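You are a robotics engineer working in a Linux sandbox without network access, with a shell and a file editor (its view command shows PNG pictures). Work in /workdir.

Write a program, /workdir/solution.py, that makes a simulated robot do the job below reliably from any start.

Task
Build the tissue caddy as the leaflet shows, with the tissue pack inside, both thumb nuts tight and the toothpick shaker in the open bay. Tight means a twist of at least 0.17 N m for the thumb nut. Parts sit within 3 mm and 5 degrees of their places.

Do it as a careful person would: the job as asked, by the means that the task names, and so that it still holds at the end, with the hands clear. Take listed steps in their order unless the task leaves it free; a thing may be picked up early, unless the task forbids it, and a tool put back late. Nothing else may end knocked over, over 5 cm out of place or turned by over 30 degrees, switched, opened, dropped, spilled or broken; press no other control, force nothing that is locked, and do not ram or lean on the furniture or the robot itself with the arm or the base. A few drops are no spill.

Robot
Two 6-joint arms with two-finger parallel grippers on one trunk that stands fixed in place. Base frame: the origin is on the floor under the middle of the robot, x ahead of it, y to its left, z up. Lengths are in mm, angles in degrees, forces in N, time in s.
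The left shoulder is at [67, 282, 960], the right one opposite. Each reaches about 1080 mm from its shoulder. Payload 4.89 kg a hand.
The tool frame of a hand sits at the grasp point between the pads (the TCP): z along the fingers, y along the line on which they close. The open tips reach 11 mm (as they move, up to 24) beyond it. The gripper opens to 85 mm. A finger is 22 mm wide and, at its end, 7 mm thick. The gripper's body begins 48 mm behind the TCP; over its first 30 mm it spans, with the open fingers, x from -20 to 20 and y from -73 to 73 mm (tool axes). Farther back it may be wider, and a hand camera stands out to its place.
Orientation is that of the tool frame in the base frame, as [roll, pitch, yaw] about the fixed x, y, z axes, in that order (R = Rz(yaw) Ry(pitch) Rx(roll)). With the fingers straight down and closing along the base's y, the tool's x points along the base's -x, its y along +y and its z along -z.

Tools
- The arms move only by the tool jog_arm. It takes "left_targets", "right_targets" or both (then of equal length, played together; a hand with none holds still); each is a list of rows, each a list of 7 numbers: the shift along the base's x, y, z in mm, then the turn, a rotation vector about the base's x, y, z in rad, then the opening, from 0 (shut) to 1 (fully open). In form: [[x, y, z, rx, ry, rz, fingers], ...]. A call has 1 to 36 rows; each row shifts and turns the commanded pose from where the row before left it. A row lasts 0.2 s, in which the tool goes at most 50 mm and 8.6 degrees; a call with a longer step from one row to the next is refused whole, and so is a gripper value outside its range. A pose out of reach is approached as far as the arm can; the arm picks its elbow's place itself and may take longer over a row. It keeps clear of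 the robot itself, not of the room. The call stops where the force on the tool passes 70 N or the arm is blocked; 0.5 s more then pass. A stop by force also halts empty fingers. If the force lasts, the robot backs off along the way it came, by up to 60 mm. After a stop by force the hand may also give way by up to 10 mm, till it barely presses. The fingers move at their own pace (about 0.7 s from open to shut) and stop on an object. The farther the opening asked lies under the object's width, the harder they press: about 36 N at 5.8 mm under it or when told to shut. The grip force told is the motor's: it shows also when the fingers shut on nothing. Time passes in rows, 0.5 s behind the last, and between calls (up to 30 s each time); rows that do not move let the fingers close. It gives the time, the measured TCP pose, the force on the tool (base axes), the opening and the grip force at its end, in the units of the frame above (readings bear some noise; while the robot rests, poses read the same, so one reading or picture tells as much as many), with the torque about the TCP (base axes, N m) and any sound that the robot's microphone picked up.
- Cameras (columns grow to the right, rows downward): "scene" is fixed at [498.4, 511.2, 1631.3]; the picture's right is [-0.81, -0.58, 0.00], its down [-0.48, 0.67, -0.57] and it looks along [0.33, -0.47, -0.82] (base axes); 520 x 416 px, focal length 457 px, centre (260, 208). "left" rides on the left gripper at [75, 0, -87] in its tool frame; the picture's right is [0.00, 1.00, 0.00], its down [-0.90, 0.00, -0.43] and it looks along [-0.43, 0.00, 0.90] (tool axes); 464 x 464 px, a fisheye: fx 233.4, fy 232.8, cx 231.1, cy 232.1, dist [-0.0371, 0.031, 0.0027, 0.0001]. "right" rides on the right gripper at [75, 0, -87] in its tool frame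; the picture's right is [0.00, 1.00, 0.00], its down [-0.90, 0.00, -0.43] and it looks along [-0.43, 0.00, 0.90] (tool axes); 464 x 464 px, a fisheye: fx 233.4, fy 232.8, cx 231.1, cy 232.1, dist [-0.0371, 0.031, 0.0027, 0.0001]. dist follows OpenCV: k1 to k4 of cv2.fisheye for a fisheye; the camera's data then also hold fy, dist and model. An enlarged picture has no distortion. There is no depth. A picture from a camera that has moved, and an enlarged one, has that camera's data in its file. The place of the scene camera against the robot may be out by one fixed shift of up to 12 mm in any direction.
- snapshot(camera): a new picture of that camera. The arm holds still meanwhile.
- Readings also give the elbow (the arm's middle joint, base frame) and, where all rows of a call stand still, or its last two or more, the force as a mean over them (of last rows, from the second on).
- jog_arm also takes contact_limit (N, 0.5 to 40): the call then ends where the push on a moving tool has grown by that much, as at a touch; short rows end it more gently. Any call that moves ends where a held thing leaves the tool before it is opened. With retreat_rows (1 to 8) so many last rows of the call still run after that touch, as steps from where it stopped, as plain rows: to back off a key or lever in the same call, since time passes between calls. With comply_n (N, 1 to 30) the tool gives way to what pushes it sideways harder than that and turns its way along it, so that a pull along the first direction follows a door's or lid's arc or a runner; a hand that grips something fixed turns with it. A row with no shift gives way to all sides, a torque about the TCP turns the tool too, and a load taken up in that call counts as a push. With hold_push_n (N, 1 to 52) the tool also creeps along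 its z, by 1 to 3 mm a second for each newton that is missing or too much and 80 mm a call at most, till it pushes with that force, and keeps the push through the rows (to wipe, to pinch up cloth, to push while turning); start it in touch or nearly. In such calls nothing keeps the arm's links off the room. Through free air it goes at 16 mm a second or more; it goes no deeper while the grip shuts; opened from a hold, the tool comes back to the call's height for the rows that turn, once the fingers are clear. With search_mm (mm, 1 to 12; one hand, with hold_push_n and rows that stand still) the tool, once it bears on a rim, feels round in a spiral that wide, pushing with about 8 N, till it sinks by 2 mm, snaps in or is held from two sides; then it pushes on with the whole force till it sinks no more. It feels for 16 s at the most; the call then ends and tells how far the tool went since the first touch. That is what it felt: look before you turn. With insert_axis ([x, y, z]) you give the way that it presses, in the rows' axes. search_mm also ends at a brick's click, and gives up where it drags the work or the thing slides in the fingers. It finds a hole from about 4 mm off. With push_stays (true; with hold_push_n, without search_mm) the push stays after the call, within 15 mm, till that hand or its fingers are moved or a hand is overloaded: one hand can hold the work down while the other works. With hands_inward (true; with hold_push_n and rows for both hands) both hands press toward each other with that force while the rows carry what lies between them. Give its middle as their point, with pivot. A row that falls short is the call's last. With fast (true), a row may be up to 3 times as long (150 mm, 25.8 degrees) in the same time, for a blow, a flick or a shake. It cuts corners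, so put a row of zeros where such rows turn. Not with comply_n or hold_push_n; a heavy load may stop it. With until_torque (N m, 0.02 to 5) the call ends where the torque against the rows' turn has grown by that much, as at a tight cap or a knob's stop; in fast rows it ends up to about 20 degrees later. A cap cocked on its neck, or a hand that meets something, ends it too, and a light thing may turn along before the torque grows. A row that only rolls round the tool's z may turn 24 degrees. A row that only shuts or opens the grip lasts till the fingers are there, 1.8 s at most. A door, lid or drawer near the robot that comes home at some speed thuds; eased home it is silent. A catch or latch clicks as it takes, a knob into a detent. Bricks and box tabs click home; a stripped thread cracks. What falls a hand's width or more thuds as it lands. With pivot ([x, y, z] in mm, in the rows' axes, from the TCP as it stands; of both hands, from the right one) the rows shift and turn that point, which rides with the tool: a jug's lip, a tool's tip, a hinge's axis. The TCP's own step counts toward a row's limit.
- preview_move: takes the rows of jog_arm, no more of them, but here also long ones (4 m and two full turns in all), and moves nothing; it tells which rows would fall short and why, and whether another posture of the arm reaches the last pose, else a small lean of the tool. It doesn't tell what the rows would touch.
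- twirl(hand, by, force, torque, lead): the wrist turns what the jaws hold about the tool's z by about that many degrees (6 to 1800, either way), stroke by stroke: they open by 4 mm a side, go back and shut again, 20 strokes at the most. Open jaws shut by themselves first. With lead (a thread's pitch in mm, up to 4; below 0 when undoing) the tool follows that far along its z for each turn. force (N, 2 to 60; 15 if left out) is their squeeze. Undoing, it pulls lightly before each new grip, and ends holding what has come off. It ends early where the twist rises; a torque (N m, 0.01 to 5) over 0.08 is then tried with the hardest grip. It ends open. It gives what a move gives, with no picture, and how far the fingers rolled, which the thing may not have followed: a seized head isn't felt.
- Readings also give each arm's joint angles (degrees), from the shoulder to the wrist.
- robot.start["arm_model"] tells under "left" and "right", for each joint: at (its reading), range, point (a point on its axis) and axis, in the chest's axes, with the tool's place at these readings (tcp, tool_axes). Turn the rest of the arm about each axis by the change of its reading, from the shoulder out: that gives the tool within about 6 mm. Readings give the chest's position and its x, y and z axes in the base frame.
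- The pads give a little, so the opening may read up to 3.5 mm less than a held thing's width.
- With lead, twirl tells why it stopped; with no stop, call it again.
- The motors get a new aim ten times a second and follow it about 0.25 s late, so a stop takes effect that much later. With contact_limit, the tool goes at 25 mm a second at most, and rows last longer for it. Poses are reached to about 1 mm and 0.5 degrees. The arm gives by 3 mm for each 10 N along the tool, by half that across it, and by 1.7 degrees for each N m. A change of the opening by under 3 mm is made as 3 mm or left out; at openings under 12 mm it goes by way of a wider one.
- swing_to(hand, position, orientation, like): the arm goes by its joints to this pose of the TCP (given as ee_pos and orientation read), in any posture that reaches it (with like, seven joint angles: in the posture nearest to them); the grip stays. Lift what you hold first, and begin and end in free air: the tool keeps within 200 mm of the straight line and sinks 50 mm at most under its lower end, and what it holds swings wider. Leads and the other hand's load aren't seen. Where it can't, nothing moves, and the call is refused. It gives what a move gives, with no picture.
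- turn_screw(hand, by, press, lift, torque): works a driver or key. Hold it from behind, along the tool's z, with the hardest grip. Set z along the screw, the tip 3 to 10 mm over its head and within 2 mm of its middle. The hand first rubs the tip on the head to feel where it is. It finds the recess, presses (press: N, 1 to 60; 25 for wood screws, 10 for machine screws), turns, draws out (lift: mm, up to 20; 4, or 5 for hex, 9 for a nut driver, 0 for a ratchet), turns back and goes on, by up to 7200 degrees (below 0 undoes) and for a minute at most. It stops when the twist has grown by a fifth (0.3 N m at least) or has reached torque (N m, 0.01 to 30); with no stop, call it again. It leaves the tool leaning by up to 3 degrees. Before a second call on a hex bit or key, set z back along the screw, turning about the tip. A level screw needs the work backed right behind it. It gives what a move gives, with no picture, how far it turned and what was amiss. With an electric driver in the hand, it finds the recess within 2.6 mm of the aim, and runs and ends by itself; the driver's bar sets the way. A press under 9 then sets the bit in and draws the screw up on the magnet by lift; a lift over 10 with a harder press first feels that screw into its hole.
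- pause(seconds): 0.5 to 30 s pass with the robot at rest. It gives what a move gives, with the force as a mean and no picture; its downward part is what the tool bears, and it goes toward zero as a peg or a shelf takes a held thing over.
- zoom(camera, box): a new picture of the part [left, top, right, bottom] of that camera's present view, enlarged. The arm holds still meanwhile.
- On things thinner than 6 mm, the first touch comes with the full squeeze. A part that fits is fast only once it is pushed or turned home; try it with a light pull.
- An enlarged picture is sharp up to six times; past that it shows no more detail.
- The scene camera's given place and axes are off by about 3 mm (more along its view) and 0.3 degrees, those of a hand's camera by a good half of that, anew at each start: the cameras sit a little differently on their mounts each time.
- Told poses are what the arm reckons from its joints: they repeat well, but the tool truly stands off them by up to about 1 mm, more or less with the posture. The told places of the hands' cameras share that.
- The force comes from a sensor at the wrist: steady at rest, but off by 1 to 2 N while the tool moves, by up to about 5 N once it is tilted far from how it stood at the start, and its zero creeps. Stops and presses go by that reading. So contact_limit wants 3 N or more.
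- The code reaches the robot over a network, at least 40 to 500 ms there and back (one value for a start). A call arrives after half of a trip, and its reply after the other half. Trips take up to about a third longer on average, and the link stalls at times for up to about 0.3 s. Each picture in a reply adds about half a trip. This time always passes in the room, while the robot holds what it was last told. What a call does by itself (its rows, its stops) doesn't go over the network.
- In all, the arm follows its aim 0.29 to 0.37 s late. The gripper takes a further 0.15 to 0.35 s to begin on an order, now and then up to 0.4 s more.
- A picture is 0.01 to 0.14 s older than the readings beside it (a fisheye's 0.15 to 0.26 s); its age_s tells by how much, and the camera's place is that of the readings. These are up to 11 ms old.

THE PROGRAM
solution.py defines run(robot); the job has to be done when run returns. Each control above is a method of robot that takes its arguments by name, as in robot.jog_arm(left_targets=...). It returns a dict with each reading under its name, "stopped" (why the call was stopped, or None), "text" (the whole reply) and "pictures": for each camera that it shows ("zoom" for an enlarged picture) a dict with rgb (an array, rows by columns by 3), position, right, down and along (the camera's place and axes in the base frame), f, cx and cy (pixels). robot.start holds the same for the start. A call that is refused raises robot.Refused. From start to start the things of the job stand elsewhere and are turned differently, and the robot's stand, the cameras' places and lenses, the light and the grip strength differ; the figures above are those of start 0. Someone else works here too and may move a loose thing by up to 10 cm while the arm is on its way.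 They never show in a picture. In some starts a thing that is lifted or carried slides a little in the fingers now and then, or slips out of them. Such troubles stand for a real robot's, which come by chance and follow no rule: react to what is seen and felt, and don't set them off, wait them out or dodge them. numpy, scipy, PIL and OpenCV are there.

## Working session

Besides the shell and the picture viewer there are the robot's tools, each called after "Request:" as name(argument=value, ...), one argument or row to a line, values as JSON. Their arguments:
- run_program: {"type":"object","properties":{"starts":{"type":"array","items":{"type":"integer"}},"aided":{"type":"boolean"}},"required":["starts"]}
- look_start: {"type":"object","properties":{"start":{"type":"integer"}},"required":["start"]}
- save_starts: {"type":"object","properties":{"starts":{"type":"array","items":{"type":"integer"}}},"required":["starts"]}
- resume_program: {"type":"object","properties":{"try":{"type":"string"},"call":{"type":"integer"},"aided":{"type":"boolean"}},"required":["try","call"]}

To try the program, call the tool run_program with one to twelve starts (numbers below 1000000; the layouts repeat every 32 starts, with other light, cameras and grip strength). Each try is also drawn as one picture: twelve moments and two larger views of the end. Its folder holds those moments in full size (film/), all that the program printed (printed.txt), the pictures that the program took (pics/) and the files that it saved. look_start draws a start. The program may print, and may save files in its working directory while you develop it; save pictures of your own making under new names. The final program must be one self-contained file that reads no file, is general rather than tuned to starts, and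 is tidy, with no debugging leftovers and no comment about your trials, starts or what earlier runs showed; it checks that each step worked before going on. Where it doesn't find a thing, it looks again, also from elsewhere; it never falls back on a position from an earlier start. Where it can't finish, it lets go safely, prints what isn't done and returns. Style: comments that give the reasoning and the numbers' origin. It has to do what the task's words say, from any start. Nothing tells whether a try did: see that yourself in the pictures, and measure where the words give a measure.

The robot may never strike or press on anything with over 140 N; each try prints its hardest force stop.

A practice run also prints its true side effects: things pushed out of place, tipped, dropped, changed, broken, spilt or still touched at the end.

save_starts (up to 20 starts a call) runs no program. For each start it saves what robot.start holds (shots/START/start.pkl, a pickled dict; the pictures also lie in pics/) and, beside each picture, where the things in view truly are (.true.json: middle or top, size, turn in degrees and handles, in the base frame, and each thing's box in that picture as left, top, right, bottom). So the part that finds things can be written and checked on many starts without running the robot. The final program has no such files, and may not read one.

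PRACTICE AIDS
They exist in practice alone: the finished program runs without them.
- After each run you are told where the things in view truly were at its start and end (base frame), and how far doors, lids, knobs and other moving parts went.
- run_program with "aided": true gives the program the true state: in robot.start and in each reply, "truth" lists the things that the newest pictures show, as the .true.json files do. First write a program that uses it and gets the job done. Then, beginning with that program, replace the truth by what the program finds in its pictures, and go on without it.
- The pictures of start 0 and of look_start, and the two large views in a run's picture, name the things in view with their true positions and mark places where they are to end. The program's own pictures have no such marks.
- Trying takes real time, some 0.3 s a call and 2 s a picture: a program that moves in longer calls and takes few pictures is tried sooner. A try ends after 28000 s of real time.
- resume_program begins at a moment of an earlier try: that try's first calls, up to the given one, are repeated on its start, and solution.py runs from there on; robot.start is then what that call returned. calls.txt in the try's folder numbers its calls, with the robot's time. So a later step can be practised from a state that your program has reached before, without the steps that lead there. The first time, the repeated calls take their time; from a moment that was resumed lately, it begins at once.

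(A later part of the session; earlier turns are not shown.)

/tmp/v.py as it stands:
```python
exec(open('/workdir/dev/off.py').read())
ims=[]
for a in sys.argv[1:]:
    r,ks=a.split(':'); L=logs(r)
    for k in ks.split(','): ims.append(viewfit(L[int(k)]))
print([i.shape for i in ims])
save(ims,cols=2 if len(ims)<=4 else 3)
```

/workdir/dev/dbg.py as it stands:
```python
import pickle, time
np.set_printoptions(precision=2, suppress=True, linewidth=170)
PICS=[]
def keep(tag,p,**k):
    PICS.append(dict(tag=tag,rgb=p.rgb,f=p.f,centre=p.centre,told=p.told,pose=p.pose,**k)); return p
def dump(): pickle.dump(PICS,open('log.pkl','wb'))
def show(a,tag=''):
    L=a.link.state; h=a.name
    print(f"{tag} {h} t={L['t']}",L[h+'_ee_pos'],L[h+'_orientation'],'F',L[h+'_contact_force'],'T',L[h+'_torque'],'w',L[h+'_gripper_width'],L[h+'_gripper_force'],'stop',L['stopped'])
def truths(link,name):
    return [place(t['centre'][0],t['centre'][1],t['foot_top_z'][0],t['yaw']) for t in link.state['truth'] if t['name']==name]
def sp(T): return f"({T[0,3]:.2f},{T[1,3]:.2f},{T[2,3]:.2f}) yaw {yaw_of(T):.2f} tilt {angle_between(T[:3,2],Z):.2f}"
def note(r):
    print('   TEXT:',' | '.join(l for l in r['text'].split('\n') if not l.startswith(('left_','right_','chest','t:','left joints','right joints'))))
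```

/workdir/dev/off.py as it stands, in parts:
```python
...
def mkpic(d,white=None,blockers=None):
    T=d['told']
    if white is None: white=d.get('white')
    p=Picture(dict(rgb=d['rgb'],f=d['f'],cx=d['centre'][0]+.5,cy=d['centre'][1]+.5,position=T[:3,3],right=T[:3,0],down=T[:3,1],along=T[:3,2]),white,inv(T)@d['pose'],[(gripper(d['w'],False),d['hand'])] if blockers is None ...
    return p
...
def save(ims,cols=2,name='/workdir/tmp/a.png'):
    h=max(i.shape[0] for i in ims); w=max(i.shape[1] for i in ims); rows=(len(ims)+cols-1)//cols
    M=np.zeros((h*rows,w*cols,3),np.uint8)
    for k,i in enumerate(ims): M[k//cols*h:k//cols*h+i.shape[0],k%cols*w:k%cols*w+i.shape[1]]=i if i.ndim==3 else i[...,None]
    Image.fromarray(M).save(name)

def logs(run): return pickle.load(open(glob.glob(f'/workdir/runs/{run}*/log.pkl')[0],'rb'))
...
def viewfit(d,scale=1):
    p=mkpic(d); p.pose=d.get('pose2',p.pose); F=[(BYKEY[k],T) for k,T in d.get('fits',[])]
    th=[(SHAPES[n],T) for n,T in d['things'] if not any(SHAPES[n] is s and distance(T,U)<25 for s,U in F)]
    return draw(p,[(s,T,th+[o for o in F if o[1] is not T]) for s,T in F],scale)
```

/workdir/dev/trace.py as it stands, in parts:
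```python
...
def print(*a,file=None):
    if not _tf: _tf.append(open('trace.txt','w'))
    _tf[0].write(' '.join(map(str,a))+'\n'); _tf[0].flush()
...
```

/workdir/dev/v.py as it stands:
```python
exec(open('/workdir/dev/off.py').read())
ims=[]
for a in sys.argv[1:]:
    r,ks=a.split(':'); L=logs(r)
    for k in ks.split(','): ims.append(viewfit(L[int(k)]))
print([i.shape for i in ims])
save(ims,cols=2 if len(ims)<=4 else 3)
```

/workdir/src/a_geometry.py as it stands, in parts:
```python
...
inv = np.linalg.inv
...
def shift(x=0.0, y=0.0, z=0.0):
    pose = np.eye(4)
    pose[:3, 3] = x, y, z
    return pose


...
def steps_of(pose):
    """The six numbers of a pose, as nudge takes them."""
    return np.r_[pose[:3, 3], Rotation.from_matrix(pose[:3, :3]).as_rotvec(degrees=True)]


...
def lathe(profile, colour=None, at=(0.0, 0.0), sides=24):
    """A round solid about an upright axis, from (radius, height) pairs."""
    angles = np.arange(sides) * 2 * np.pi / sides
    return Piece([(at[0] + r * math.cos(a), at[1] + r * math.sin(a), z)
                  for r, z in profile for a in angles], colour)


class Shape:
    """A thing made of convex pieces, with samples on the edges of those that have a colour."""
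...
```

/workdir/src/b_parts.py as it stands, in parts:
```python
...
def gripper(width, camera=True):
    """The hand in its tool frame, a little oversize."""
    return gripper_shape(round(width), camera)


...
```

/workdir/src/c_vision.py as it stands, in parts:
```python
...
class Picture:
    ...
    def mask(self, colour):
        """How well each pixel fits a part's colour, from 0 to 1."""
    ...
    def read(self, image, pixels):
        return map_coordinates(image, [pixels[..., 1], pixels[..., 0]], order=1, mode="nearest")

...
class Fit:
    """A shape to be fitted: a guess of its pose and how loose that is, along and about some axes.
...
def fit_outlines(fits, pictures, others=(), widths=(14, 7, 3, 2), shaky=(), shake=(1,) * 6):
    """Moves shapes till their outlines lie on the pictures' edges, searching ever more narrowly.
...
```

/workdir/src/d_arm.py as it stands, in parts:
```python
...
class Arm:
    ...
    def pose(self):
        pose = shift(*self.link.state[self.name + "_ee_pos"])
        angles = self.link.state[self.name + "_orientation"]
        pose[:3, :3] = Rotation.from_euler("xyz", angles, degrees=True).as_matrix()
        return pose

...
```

View /workdir/tmp/a.png

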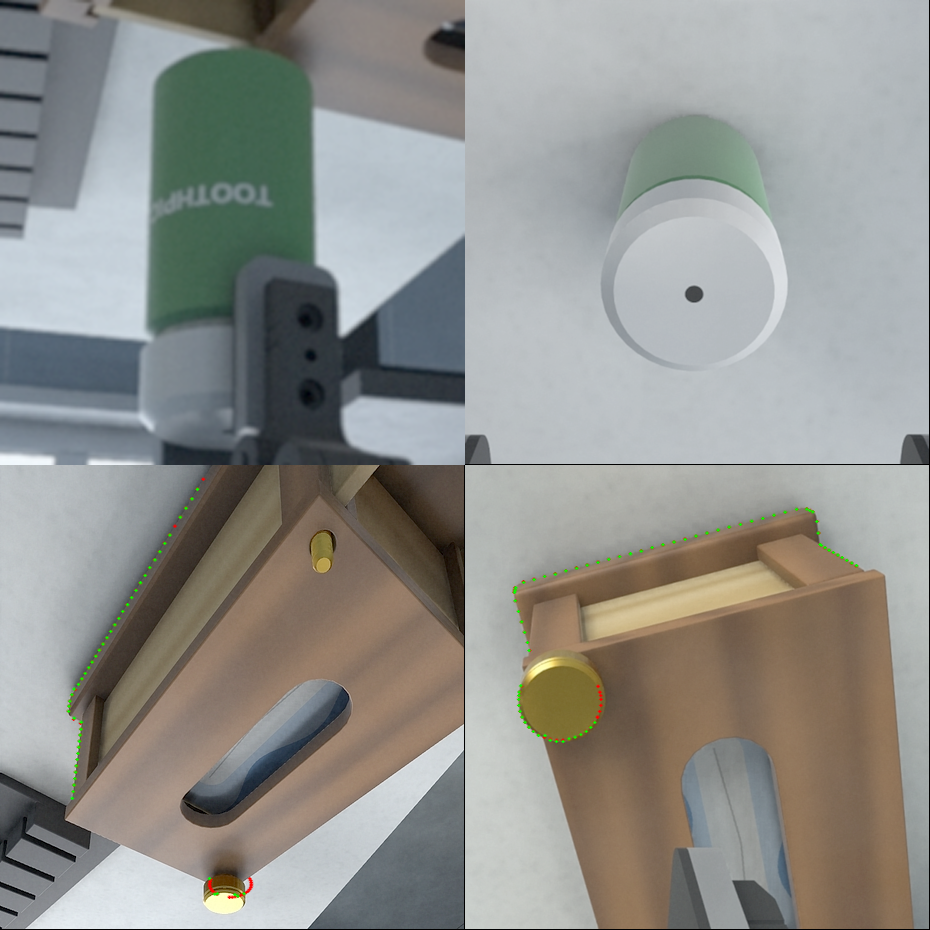

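```bash
cd /workdir && grep -n -B12 -A3 "panel doesn't go home" runs/021_start35/trace.txt | cut -c1-230; grep -n -A14 "in hand" runs/021_start35/trace.txt | grep -A12 -m1 "^2[0-9][0-9]" | head -0
```

```text
56-[83 165s] fit cross panel 
57-   grasp cross panel  14.0   left [930.43 285.37 808.7 ] (-15.59182013575681, array([-0., -0.,  0.])) goal (782.83,38.86,756.00) yaw 71.33 tilt 0.00
58-      best pine92 p[27] 1.00 n108 d [ 0.28  0.21 -0.14 -0.01 -0.01 -0.07]
59-  [89 178s] opening 0.0 left [931.4, 285.1, 808.3] [-180.0, 0.0, 164.0] F [-0.3, -0.4, 0.7] T [0.05, -0.04, -0.01] w 4.8 32.3
60-      best pine92 p[28] 0.97 n76 d [ 0.3  -0.42  0.02  0.   -0.01 -0.32]
61-      best pine92 p[30, 29] 0.86 n144 d [-3.21  0.19 -1.14  0.2  -0.13  0.  ]
62-      fit walnut273 p[30, 29] 0.82 n346 d [ 0.01 -0.89 -0.84  0.01  0.    0.17] [-1.9  -1.09 -0.86 -0.03 -0.05  0.03]
63-      fit pine92 p[30, 29] 0.96 n165 d [ 2.44  0.05  0.51 -0.14  0.03  0.02] 
64-   in hand [-0.47  0.16 58.95  0.07 -0.11  0.01] frame (740.20,52.38,740.00) yaw -18.50 tilt 0.00
65-   [99 195s] settled [ 0.35 -0.14  0.05 -0.03 -0.11 -0.09]
66-    [100 197s] jog_arm >> stopped in row 9 (left hand): TOUCH
67-  [100 197s] lower left 89.0 -> 25.2 left [783.2, 37.0, 876.7] [179.9, 0.0, -108.4] F [-0.9, -0.2, 1.2] T [0.03, 0.01, -0.02] w 4.8 32.2
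68:trying again: the cross panel doesn't go home
69-[100 197s] recover 
70-[101 199s] find_again frame
71-      best walnut273 p[31, 32] 0.89 n459 d [ 1.14  2.32 -0.5  -0.02  0.01  0.25]
--
141-[189 359s] fit long panel 
142-   grasp long panel  14.0   left [904.62 192.9  813.7 ] (-15.59182013575681, array([-0., -0.,  0.])) goal (723.54,99.81,766.00) yaw -18.57 tilt 0.00
143-      best pine152 p[58] 0.98 n160 d [ 0.98 -0.08 -0.04 -0.1   0.03  0.02]
144-  [195 373s] opening 0.0 left [905.6, 192.9, 814.0] [-179.7, 0.3, 164.2] F [-0.3, -0.6, 0.9] T [0.08, -0.05, 0.01] w 4.8 32.3
145-      best pine152 p[59] 0.87 n96 d [-0.87  0.18  0.   -0.09  0.04 -0.14]
146-      best pine152 p[61, 60] 0.66 n162 d [-0.1   0.51 -1.93 -1.16 -0.44  0.06]
147-      fit walnut273 p[61, 60] 0.83 n229 d [ 0.04 -0.34 -0.19 -0.02 -0.05  0.09] [ 1.24 -0.25 -1.2   0.01  0.    0.16]
148-      fit pine152 p[61, 60] 0.85 n210 d [ 0.45 -0.59  1.31 -0.85  0.93 -0.14] 
149-   in hand [ 1.86  1.93 65.14 -2.1   0.87 -0.17] frame (739.28,52.00,740.00) yaw -18.48 tilt 0.00
150-   [216 408s] settled [ 0.18 -0.08 -0.02  0.1   0.27 -0.05]
151-    [217 410s] jog_arm >> stopped in row 9 (left hand): TOUCH
152-  [217 410s] lower left 77.0 -> 26.0 left [724.7, 100.1, 882.2] [-178.0, 0.6, 161.2] F [-0.6, 0.4, 0.4] T [0.13, -0.09, -0.01] w 4.8 32.4
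153:trying again: the long panel doesn't go home
154-[217 410s] recover 
155-[218 412s] find_again frame
156-      best walnut273 p[62, 63] 0.81 n289 d [ 1.93  2.59 -0.   -0.01 -0.    0.36]
157-   found (741.21,54.59,740.00) yaw -18.12 tilt 0.00
158-[223 426s] fit long panel 
159-      best pine152 p[65, 64] 0.69 n169 d [-0.51  0.29 -0.89  0.34 -0.86  0.03]
160-      fit walnut273 p[65, 64] 0.83 n235 d [-2.04 -2.74 -0.28 -0.02 -0.07 -0.22] [ 1.45 -0.47 -0.83  0.03  0.    0.1 ]
161-      fit pine152 p[65, 64] 0.84 n208 d [ 0.86 -0.01  1.64  0.01  0.73  0.03] 
162-   in hand [ 1.93  1.88 65.6  -1.74  0.81 -0.12] frame (739.17,51.85,740.00) yaw -18.34 tilt 0.00
163-   [231 444s] settled [ 0.17 -0.17  0.65  0.06  0.21  0.05]
164-    [232 446s] jog_arm >> stopped in row 9 (left hand): TOUCH
165-  [232 446s] lower left 77.0 -> 26.2 left [725.1, 100.2, 881.8] [-178.3, 0.6, 161.4] F [-0.1, 0.4, -0.8] T [0.14, -0.13, -0.07] w 4.8 32.9
166:trying again: the long panel doesn't go home
167-[232 446s] recover 
168-[233 448s] find_again frame
169-      best walnut273 p[66, 67] 0.80 n288 d [ 2.09  2.65  0.06 -0.01  0.01  0.2 ]
170-   found (741.26,54.49,740.00) yaw -18.14 tilt 0.00
171-[238 462s] fit long panel 
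172-      best pine152 p[69, 68] 0.70 n171 d [-0.75  0.03 -0.79 -0.05 -0.15  0.01]
173-      fit walnut273 p[69, 68] 0.82 n232 d [-2.1  -2.71 -0.25 -0.01 -0.05 -0.17] [ 1.39 -0.44 -0.82  0.02 -0.01  0.12]
174-      fit pine152 p[69, 68] 0.90 n223 d [ 1.05  0.    0.9   0.01  0.05 -0.01] 
175-   in hand [ 2.02  1.95 65.44 -1.78  0.76 -0.12] frame (739.16,51.78,740.00) yaw -18.31 tilt 0.00
176-   [246 479s] settled [-0.19  0.16 -0.41 -0.08 -0.24  0.09]
177-    [247 482s] jog_arm >> stopped in row 9 (left hand): TOUCH
178-  [247 482s] lower left 77.0 -> 27.0 left [724.7, 99.5, 881.9] [-178.6, 0.8, 161.2] F [-0.2, 1.2, -0.7] T [0.08, -0.1, -0.11] w 4.8 32.8
179:trying again: the long panel doesn't go home
180-[247 482s] recover 
181-[248 484s] find_again frame
182-      best walnut273 p[70, 71] 0.82 n290 d [ 1.87  2.6  -0.1  -0.01  0.    0.26]
```

```bash
cd /workdir && sed -n 72,84p runs/021_start35/trace.txt | cut -c1-230; python3 dev/v.py 021_start35:29,30,60,61
```

```text
   found (741.34,54.70,740.00) yaw -18.24 tilt 0.00
[106 210s] fit cross panel 
      !! truth cross panel [785.  42. 880.] yaw 72.0 tilt 0 off [ 0.9   1.06 -8.4 ] 0
      best pine92 p[34, 33] 0.91 n150 d [-2.5   0.06  7.76  0.13  0.28  0.1 ]
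      fit walnut273 p[34, 33] 0.84 n348 d [-1.33 -2.18 -0.83  0.01  0.01 -0.25] [-1.65 -0.87 -1.05 -0.04 -0.06  0.04]
      fit pine92 p[34, 33] 0.97 n165 d [ 2.18  0.04  0.35 -0.06 -0.03  0.04] 
   in hand [-0.63  0.23 66.23  0.14  0.14  0.14] frame (740.01,52.52,740.00) yaw -18.49 tilt 0.00
   [114 226s] settled [ 0.09  0.13 -0.07  0.04  0.24 -0.05]
    [115 232s] jog_arm >> stopped in row 23 (left hand): TOUCH
  [115 232s] lower left 89.0 -> 86.5 left [783.0, 37.4, 822.8] [179.9, -0.1, -108.3] F [-0.2, -0.4, 1.4] T [0.03, -0.07, 0.02] w 4.8 31.9
      best walnut273 p[35] 0.97 n180 d [-0.21  0.24  0.28  0.06 -0.   -0.05]
  [117 233s] opening 14.0 left [783.0, 37.4, 822.8] [179.9, -0.1, -108.3] F [-0.4, -0.5, 0.8] T [0.05, -0.06, 0.02] w 14.0 0.0
      best pine92 p[37, 36] 0.95 n73 d [-0.19  0.06  0.55  0.02 -0.13  0.19]
[(464, 464, 3), (464, 464, 3), (464, 464, 3), (464, 464, 3)]
```

View /workdir/tmp/a.png

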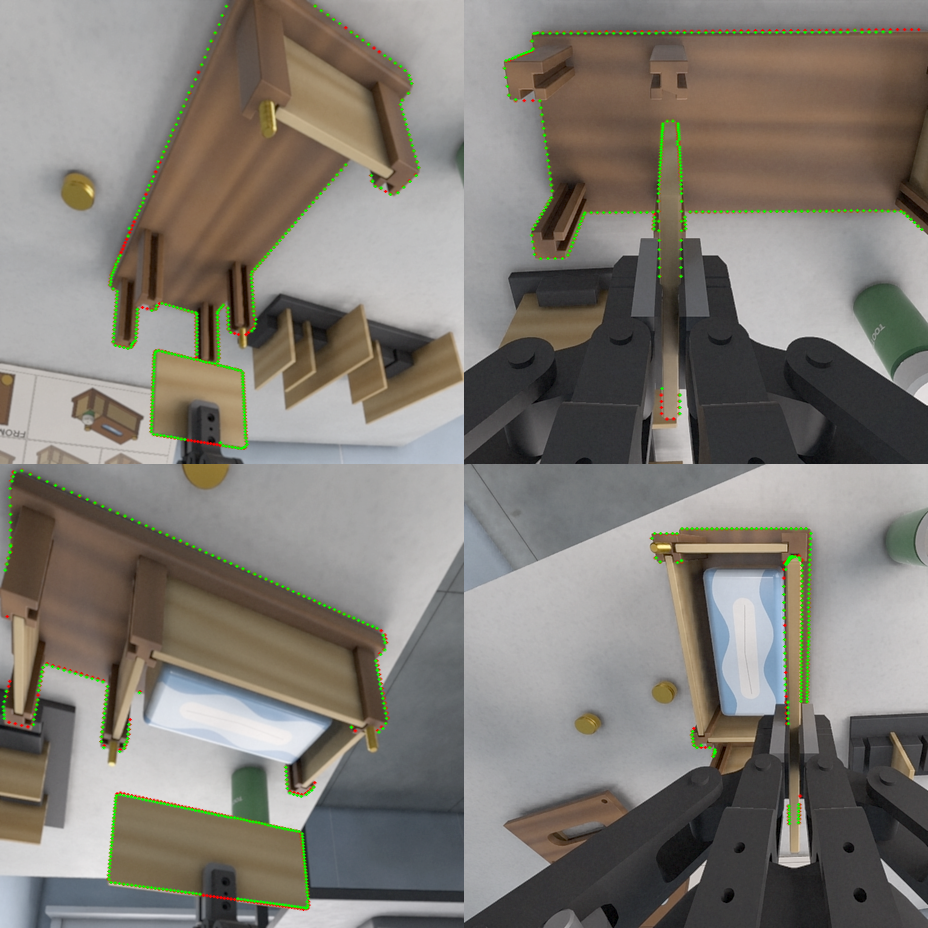

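```bash
cd /workdir && grep -n -B5 -A10 "isn't where it was" runs/021_start32/trace.txt | cut -c1-200; for s in 32 33 34 35; do echo == $s; grep "!! truth" runs/021_start$s/trace.txt | awk '{n=split($0,a,"off"); print}' | head -12 | cut -c1-140; done; grep -h "in hand" runs/021_start3*/trace.txt | cut -c1-60 | awk '{printf "%s | ", $0; if (NR%2==0) print ""}' | head -30
```

```text
237-  [303 717s] opening 0.0 right [938.9, -36.6, 769.5] [179.9, 20.0, -147.8] F [0.5, -0.4, 1.2] T [0.03, 0.11, 0.07] w 0.0 17.0
238-  [304 718s] opening 38.0 right [938.9, -36.6, 769.5] [179.9, 20.0, -147.8] F [0.3, -0.1, 1.2] T [0.0, 0.08, 0.06] w 38.0 0.2
239-   grasp thumb nut  38.0 right [938.82 -35.9  769.03] (32.44029906028619, array([ 10.73, -16.88,   0.  ])) goal (846.50,-120.00,740.00) yaw -27.56 tilt 0.00
240-      !! truth thumb nut [1005.  -75.  747.] yaw -92.0 tilt 0 off [ 59.34 -43.44  -0.5 ] 0
241-      best brass36 p[91] 0.00 n0 d [ 0. -0.  0.  0.  0.  0.]
242:trying again: the thumb nut isn't where it was
243-[307 722s] recover 
244-[308 725s] find_again frame
245-      best walnut273 p[92, 93] 0.92 n153 d [ 0.12 -1.2   0.09 -0.01 -0.01  0.06]
246-   found (780.41,61.02,740.00) yaw -80.29 tilt 0.00
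247-[313 737s] find_again thumb nut
248-      best brass36 p[94, 95] 0.00 n0 d [ 0. -0.  0.  0.  0.  0.]
249-      locate brass36 p[94, 95] ['1006,-75,740,-20 s0.57 1.00', '1006,-75,740,-20 s0.53 1.00']
250-   found (1005.65,-74.60,740.00) yaw -19.80 tilt 0.00
251-[318 750s] fit_nut thumb nut 
252-[318 750s] set_aside thumb nut
== 32
      !! truth tissue pack [771.  93. 781.] yaw -80.0 tilt 0 off [ 3.51 -4.49 -2.  ] -0
      !! truth thumb nut [1005.  -75.  747.] yaw -92.0 tilt 0 off [ 59.34 -43.44  -0.5 ] 0
      !! truth shaker [524. 340. 951.] yaw 70.0 tilt 30 off [-0.9   1.23 -2.48] 0
      !! truth shaker [524. 339. 951.] yaw 71.0 tilt 30 off [-0.49  0.16 -2.21] 0
      !! truth shaker [523. 339. 951.] yaw 70.0 tilt 30 off [-1.15  0.54 -2.51] 0
      !! truth shaker [790.  -9. 895.] yaw -48.0 tilt 1 off [-0.21  0.08 -4.97] 0
== 33
      !! truth shaker [ 687. -160.  783.] yaw 59.0 tilt 0 off [ 0.2   1.06 -5.1 ] 0
      !! truth frame [774.   4. 787.] yaw -111.0 tilt 0 off [ 2.52  4.06 -1.93] -1
      !! truth cross panel [759. -51. 879.] yaw -21.0 tilt 0 off [-0.45 -0.31 -9.31] -1
      !! truth tissue pack [784.  19. 781.] yaw -110.0 tilt 0 off [ 0.3  -4.64 -1.41] 0
      !! truth thumb nut [774. 104. 833.] yaw -34.0 tilt 0 off [1.66 2.73 9.24] 0
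      !! truth frame [747. 186. 787.] yaw -34.0 tilt 0 off [-28.67 194.01  -2.25] -14
      !! truth cross panel [834. 128. 787.] yaw 56.0 tilt 0 off [21.61 37.63  0.25] -14
      !! truth cross panel [660. 245. 787.] yaw 56.0 tilt 0 off [-152.39  154.63    0.25] -14
      !! truth cross panel [784. 161. 787.] yaw 56.0 tilt 0 off [-28.39  70.63   0.25] -14
      !! truth long panel [699. 170. 787.] yaw 146.0 tilt 0 off [-49.69 135.91   0.25] -14
      !! truth long panel [744. 236. 787.] yaw 146.0 tilt 0 off [ -4.69 201.91   0.25] -14
      !! truth short panel [786. 112. 787.] yaw -34.0 tilt 0 off [ 74.03 176.28   0.25] -14
== 34
      !! truth cross panel [786.   8. 881.] yaw -97.0 tilt 1 off [ 0.51 -0.18 -6.7 ] -1
      !! truth shaker [821.   4. 896.] yaw 51.0 tilt 0 off [ 2.03  0.47 -4.01] 0
      !! truth shaker [543. 340. 962.] yaw 57.0 tilt 1 off [ 2.01  0.15 -6.21] 0
      !! truth shaker [821.   4. 894.] yaw 49.0 tilt 0 off [ 2.35 -0.47 -6.02] 0
== 35
      !! truth cross panel [785.  42. 880.] yaw 72.0 tilt 0 off [ 0.9   1.06 -8.4 ] 0
      !! truth frame [741.  53. 787.] yaw -19.0 tilt 0 off [-0.77 -3.92 -2.25] -1
      !! truth long panel [689. 379. 771.] yaw 0.0 tilt 0 off [1.25 1.73 4.64] -1
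      !! truth long panel [688. 380. 771.] yaw 0.0 tilt 1 off [0.52 1.89 4.37] 0
      !! truth long panel [725. 103. 893.] yaw -18.0 tilt 0 off [-0.02  0.91  4.68] 0
      !! truth short panel [800.  -9. 876.] yaw -19.0 tilt 0 off [  2.37   0.56 -11.51] -0
      !! truth tissue pack [710.  59. 781.] yaw 162.0 tilt 0 off [ 0.11 -5.09  0.  ] 0
      !! truth tissue pack [711.  59. 781.] yaw 161.0 tilt 0 off [-3.16 -4.65  0.  ] -0
      !! truth shaker [815.  30. 887.] yaw 83.0 tilt 1 off [  1.56   0.02 -13.3 ] 0
   in hand [-0.03 -0.87 58.85 -0.04 -0.47  0.07] frame (779. |    in hand [-0.29 -0.6  59.32 -0.11 -0.14 -0.05] frame (779. | 
   in hand [-0.56 -0.47 60.08 -0.09 -0.13 -0.03] frame (779. |    in hand [-1.49  1.7  41.35 -2.86 -0.    0.23] frame (777. | 
   in hand [ 0.22  0.31 64.94 -0.14 -0.04 -0.23] frame (779. |    in hand [ 0.38  0.44 63.59 -0.31  0.38 -0.26] frame (779. | 
   in hand [-0.73  0.18 60.28 -0.11 -0.13  0.12] frame (778. |    in hand [ 0.19  0.26 59.78 -0.07  1.25  0.16] frame (778. | 
   in hand [ -0.65 -31.64  14.86  -0.19  -0.03  -0.18] frame |    in hand [ 36.65  -1.73  83.65  -7.16  29.26 -29.56] frame | 
   in hand [ 36.7   -1.3   83.65  -7.32  29.13 -30.15] frame |    in hand [ 36.85  -1.45  83.61  -7.57  29.23 -30.61] frame | 
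   in hand [-0.24  0.24 73.65  0.01  0.57 -0.42] frame (778. |    in hand [-0.29  0.45 73.65 -0.12  1.02 -0.62] frame (778. | 
   in hand [-0.03  0.38 73.77  0.03  1.07 -0.93] frame (777. |    in hand [ 0.94  0.42 73.87 -0.23  0.86 -0.27] frame (777. | 
   in hand [-0.1   0.18 61.2  -0.17 -0.12 -0.09] frame (776. |    in hand [-0.5   0.74 70.07 -0.17 -0.55 -0.34] frame (775. | 
   in hand [-0.45  0.06 60.58 -0.12 -0.47 -0.25] frame (775. |    in hand [ 0.42  1.21 41.22 -1.65 -0.12 -0.06] frame (774. | 
   in hand [ 0.46 -0.18 63.32 -0.03 -0.14 -0.11] frame (775. |    in hand [ 1.17 -1.   65.69  0.62  0.25 -0.11] frame (775. | 
   in hand [ 0.37 -0.09 60.21 -0.17  0.23 -0.37] frame (775. |    in hand [-0.23 -0.12 60.54 -0.18 -0.26 -0.37] frame (774. | 
   in hand [ 0.83 32.29 15.1  -0.32  0.37  0.01] frame (774. |    in hand [-1.32 -0.91 60.49  0.03 -0.02 -0.23] frame (740. | 
   in hand [-2.12 -0.84 65.68  0.04  0.2  -0.23] frame (740. |    in hand [-1.59 -0.78 60.08  0.05  0.23 -0.15] frame (740. | 
   in hand [-1.14  0.85 42.39 -0.69  0.02  0.35] frame (742. |    in hand [ 0.62  0.32 64.88 -0.3   0.44 -0.13] frame (740. | 
   in hand [ 0.68  0.23 63.06 -0.23  0.12 -0.15] frame (740. |    in hand [ 0.47  0.13 60.44 -0.17  0.18  0.  ] frame (740. | 
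   in hand [-0.37  0.34 60.5  -0.18  0.14 -0.38] frame (740. |    in hand [-0.48 32.28 17.75 -0.06  0.13 -0.11] frame (742. | 
   in hand [-0.26 -0.26 74.2   0.07  0.83 -0.67] frame (740. |    in hand [ 0.22  0.09 74.08 -0.01  1.15 -1.4 ] frame (740. | 
   in hand [-0.13  0.08 77.77 -0.11  0.81 -0.94] frame (741. |    in hand [-1.39  0.59 59.98  0.11 -0.36  0.04] frame (739. | 
   in hand [-0.47  0.16 58.95  0.07 -0.11  0.01] frame (740. |    in hand [-0.63  0.23 66.23  0.14  0.14  0.14] frame (740. | 
   in hand [-1.45  0.22 60.25  0.32  0.26  0.01] frame (739. |    in hand [-0.26  0.7  41.8  -0.6   0.66  0.14] frame (741. | 
   in hand [ 0.43  1.87 67.37 -1.84  0.12 -0.06] frame (739. |    in hand [ 1.86  1.93 65.14 -2.1   0.87 -0.17] frame (739. | 
   in hand [ 1.93  1.88 65.6  -1.74  0.81 -0.12] frame (739. |    in hand [ 2.02  1.95 65.44 -1.78  0.76 -0.12] frame (739. | 
   in hand [ 0.42  0.73 62.35 -0.14  0.58  0.04] frame (738. |    in hand [-0.09  0.39 72.99 -0.25  0.46 -0.4 ] frame (739. | 
   in hand [-0.3   0.77 61.46 -0.26 -0.16 -0.42] frame (739. |    in hand [-0.95 32.49 13.91 -0.59  0.01 -0.07] frame (740. | 
   in hand [-1.49 -0.24 87.45  0.38  0.83 -0.86] frame (740. | 
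```

```bash
cd /workdir && python3 - <<'E'
exec(open('/workdir/dev/off.py').read())
L=logs('021_start35'); d=L[61]
im=viewfit(d,5); raw=cv2.resize(d['rgb'],None,fx=5,fy=5,interpolation=cv2.INTER_CUBIC)
p=mkpic(d); m=cv2.resize((p.mask('pine')*255).astype(np.uint8),None,fx=5,fy=5)
s=np.s_[400:1300,1450:1800]
im2=viewfit(L[60],3)[930:1392,280:1000]
save([raw[s],im[s],m[s]],3)
E
```

```text
(no output)
```

View /workdir/tmp/a.png

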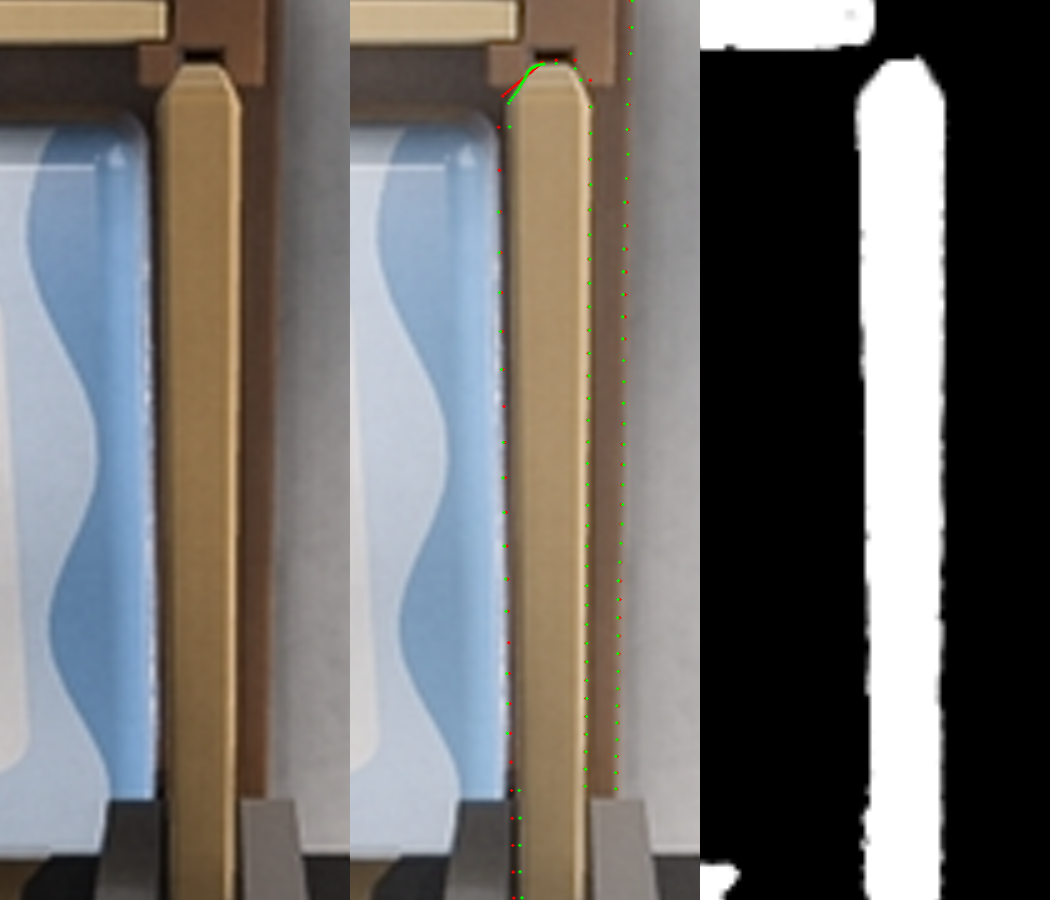

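```bash
cd /workdir && grep -h " pull \| turned \|twirl >>\|lower .* 14.0" runs/021_start3[245]/trace.txt | awk '{ if ($3=="pull"||$3=="turned") printf "%s z%s F%s | ", $3, $7, $14; else print "\n" substr($0,1,110)}' | grep -v '^$' | head -50
python3 - <<'E'
exec(open('/workdir/dev/off.py').read())
np.set_printoptions(precision=2,suppress=True,linewidth=200)
# shaker profile: refit with chamfers, held (true z known from touch: unslid) 
for ch in (0,1.5,2.5,3.5):
    S=Shape([lathe([(19-ch,0),(19,max(ch,.01)),(19,68)],"green"),lathe([(20,68),(20,83),(17,86)])],3.0)
    out=[]
    for r,k in (('021_start34',99),('021_start32',107)):
        L=logs(r); a,b=L[k+1],L[k]
        own=mkpic(a); side=mkpic(b,blockers=[(gripper(b['w'],False),b['hand']),(gripper(a['w']),a['hand'])])
        H=[T for n,T in a['things'] if n=='shaker'][0]
        f=Fit(S,H,(10,1,10,.05,10,.05),a['hand']@shift(z=14)); c=fit_outlines([f],[own,side],(),(16,8,4,2))
        out+=[f.share,steps_of(inv(H)@f.pose)[:3]]
    for r,k in (('021_start34',97),('021_start34',98),('021_start35',111),('021_start35',112),('021_start32',105)):
        a=logs(r)[k]; H=[T for n,T in a['things'] if n=='shaker'][0]
        f=Fit(S,H); fit_outlines([f],[mkpic(a)],(),(24,12,5,2)); out+=[round(f.share,2),f.pose[:2,3].round(1)]
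    print(ch,*out)
E
```

```text
  [276 513s] lower left 14.0 -> 9.0 left [721.4, 160.3, 860.8] [179.8, 0.0, -50.7] F [0.5, 1.1, 0.1] T [-0.09,
turned z857.6] F2.9] | pull z857.6] F3.4] | pull z857.6] F0.6] | pull z857.6] F-3.6] | pull z858.6] F-4.9] | 
    [285 593s] twirl >> fingers rolled: 920.0 | strokes: 6
    [288 657s] twirl >> fingers rolled: 900.0 | strokes: 6
    [291 696s] twirl >> fingers rolled: 242.0 | strokes: 4 | stopped: it turns too hard, or the strokes slip, 
  [346 807s] lower right 14.0 -> 11.9 right [825.5, 25.4, 858.7] [-179.6, 0.1, -18.5] F [0.0, 0.0, 1.1] T [-0.
turned z857.9] F3.8] | pull z857.9] F3.2] | pull z857.9] F0.7] | pull z857.9] F-0.8] | pull z858.0] F-2.4] | 
    [355 887s] twirl >> fingers rolled: 920.0 | strokes: 6
    [358 951s] twirl >> fingers rolled: 900.0 | strokes: 6
    [361 980s] twirl >> fingers rolled: 107.0 | strokes: 3 | stopped: it turns too hard, or the strokes slip, 
  [289 655s] lower right 14.0 -> 9.5 right [633.9, -14.6, 860.3] [-179.8, 0.1, -15.6] F [-1.0, -0.4, 0.5] T [0
turned z857.5] F3.3] | pull z857.5] F3.1] | pull z857.5] F-1.9] | pull z857.9] F-3.6] | pull z859.0] F-4.3] | 
    [298 738s] twirl >> fingers rolled: 920.0 | strokes: 6
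    [301 805s] twirl >> fingers rolled: 900.0 | strokes: 6
    [304 836s] twirl >> fingers rolled: 140.0 | strokes: 3 | stopped: the twist at the wrist rose to the torqu
  [327 887s] lower right 14.0 -> 9.5 right [791.9, 47.0, 861.0] [180.0, -0.2, -16.1] F [-1.2, -0.4, 0.7] T [0.
turned z858.0] F2.6] | pull z858.0] F2.5] | pull z858.0] F0.1] | pull z858.3] F-5.2] | pull z858.8] F-5.1] | 
    [336 971s] twirl >> fingers rolled: 920.0 | strokes: 6
    [339 1037s] twirl >> fingers rolled: 900.0 | strokes: 6
    [342 1067s] twirl >> fingers rolled: 140.0 | strokes: 3 | stopped: the twist at the wrist rose to the torq
  [370 712s] lower right 14.0 -> 10.0 right [628.3, 48.3, 861.2] [179.9, 0.1, -10.9] F [0.3, 1.2, 1.1] T [-0.1
turned z858.4] F1.5] | pull z858.3] F1.4] | pull z858.4] F-1.0] | pull z859.1] F-3.6] | pull z860.6] F-4.2] | 
    [379 793s] twirl >> fingers rolled: 920.0 | strokes: 6
    [382 859s] twirl >> fingers rolled: 900.0 | strokes: 6
    [385 887s] twirl >> fingers rolled: 106.0 | strokes: 3 | stopped: the twist at the wrist rose to the torqu
  [404 924s] lower right 14.0 -> 8.8 right [797.1, 75.7, 861.3] [179.9, -0.1, -14.6] F [0.2, 1.0, 1.0] T [-0.1
turned z857.7] F4.0] | pull z857.7] F3.9] | pull z857.7] F-2.5] | pull z858.1] F-4.9] | pull z859.7] F-4.0] | 
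    [413 1005s] twirl >> fingers rolled: 920.0 | strokes: 6
    [416 1071s] twirl >> fingers rolled: 900.0 | strokes: 6
    [419 1109s] twirl >> fingers rolled: 181.0 | strokes: 4 | stopped: the twist at the wrist rose to the torq
0 0.725 [1.05 0.53 1.22] 0.7969924812030075 [-0.81 -0.59  0.43] 0.68 [665.7 265.8] 0.57 [667.5 266.5] 0.68 [675.8 219.7] 0.53 [677.3 219.9] 0.61 [1000.9   28.6]
1.5 0.7083333333333334 [1.05 0.51 0.03] 0.7575757575757576 [-0.89 -0.52 -0.71] 0.7 [665.7 265.8] 0.72 [667.  266.3] 0.7 [675.9 219.7] 0.68 [676.9 219.9] 0.79 [1000.3   29.2]
2.5 0.7232142857142857 [ 1.04  0.52 -0.86] 0.792 [-0.94 -0.52 -1.68] 0.72 [665.8 265.8] 0.71 [666.8 266.3] 0.72 [675.9 219.7] 0.67 [676.6 219.9] 0.97 [1000.    29.6]
3.5 0.7217391304347827 [ 1.02  0.52 -1.82] 0.7401574803149606 [-0.92 -0.51 -2.68] 0.77 [665.9 265.8] 0.71 [666.5 266.3] 0.75 [675.9 219.7] 0.76 [676.4 219.9] 0.84 [999.6  30.1]
```

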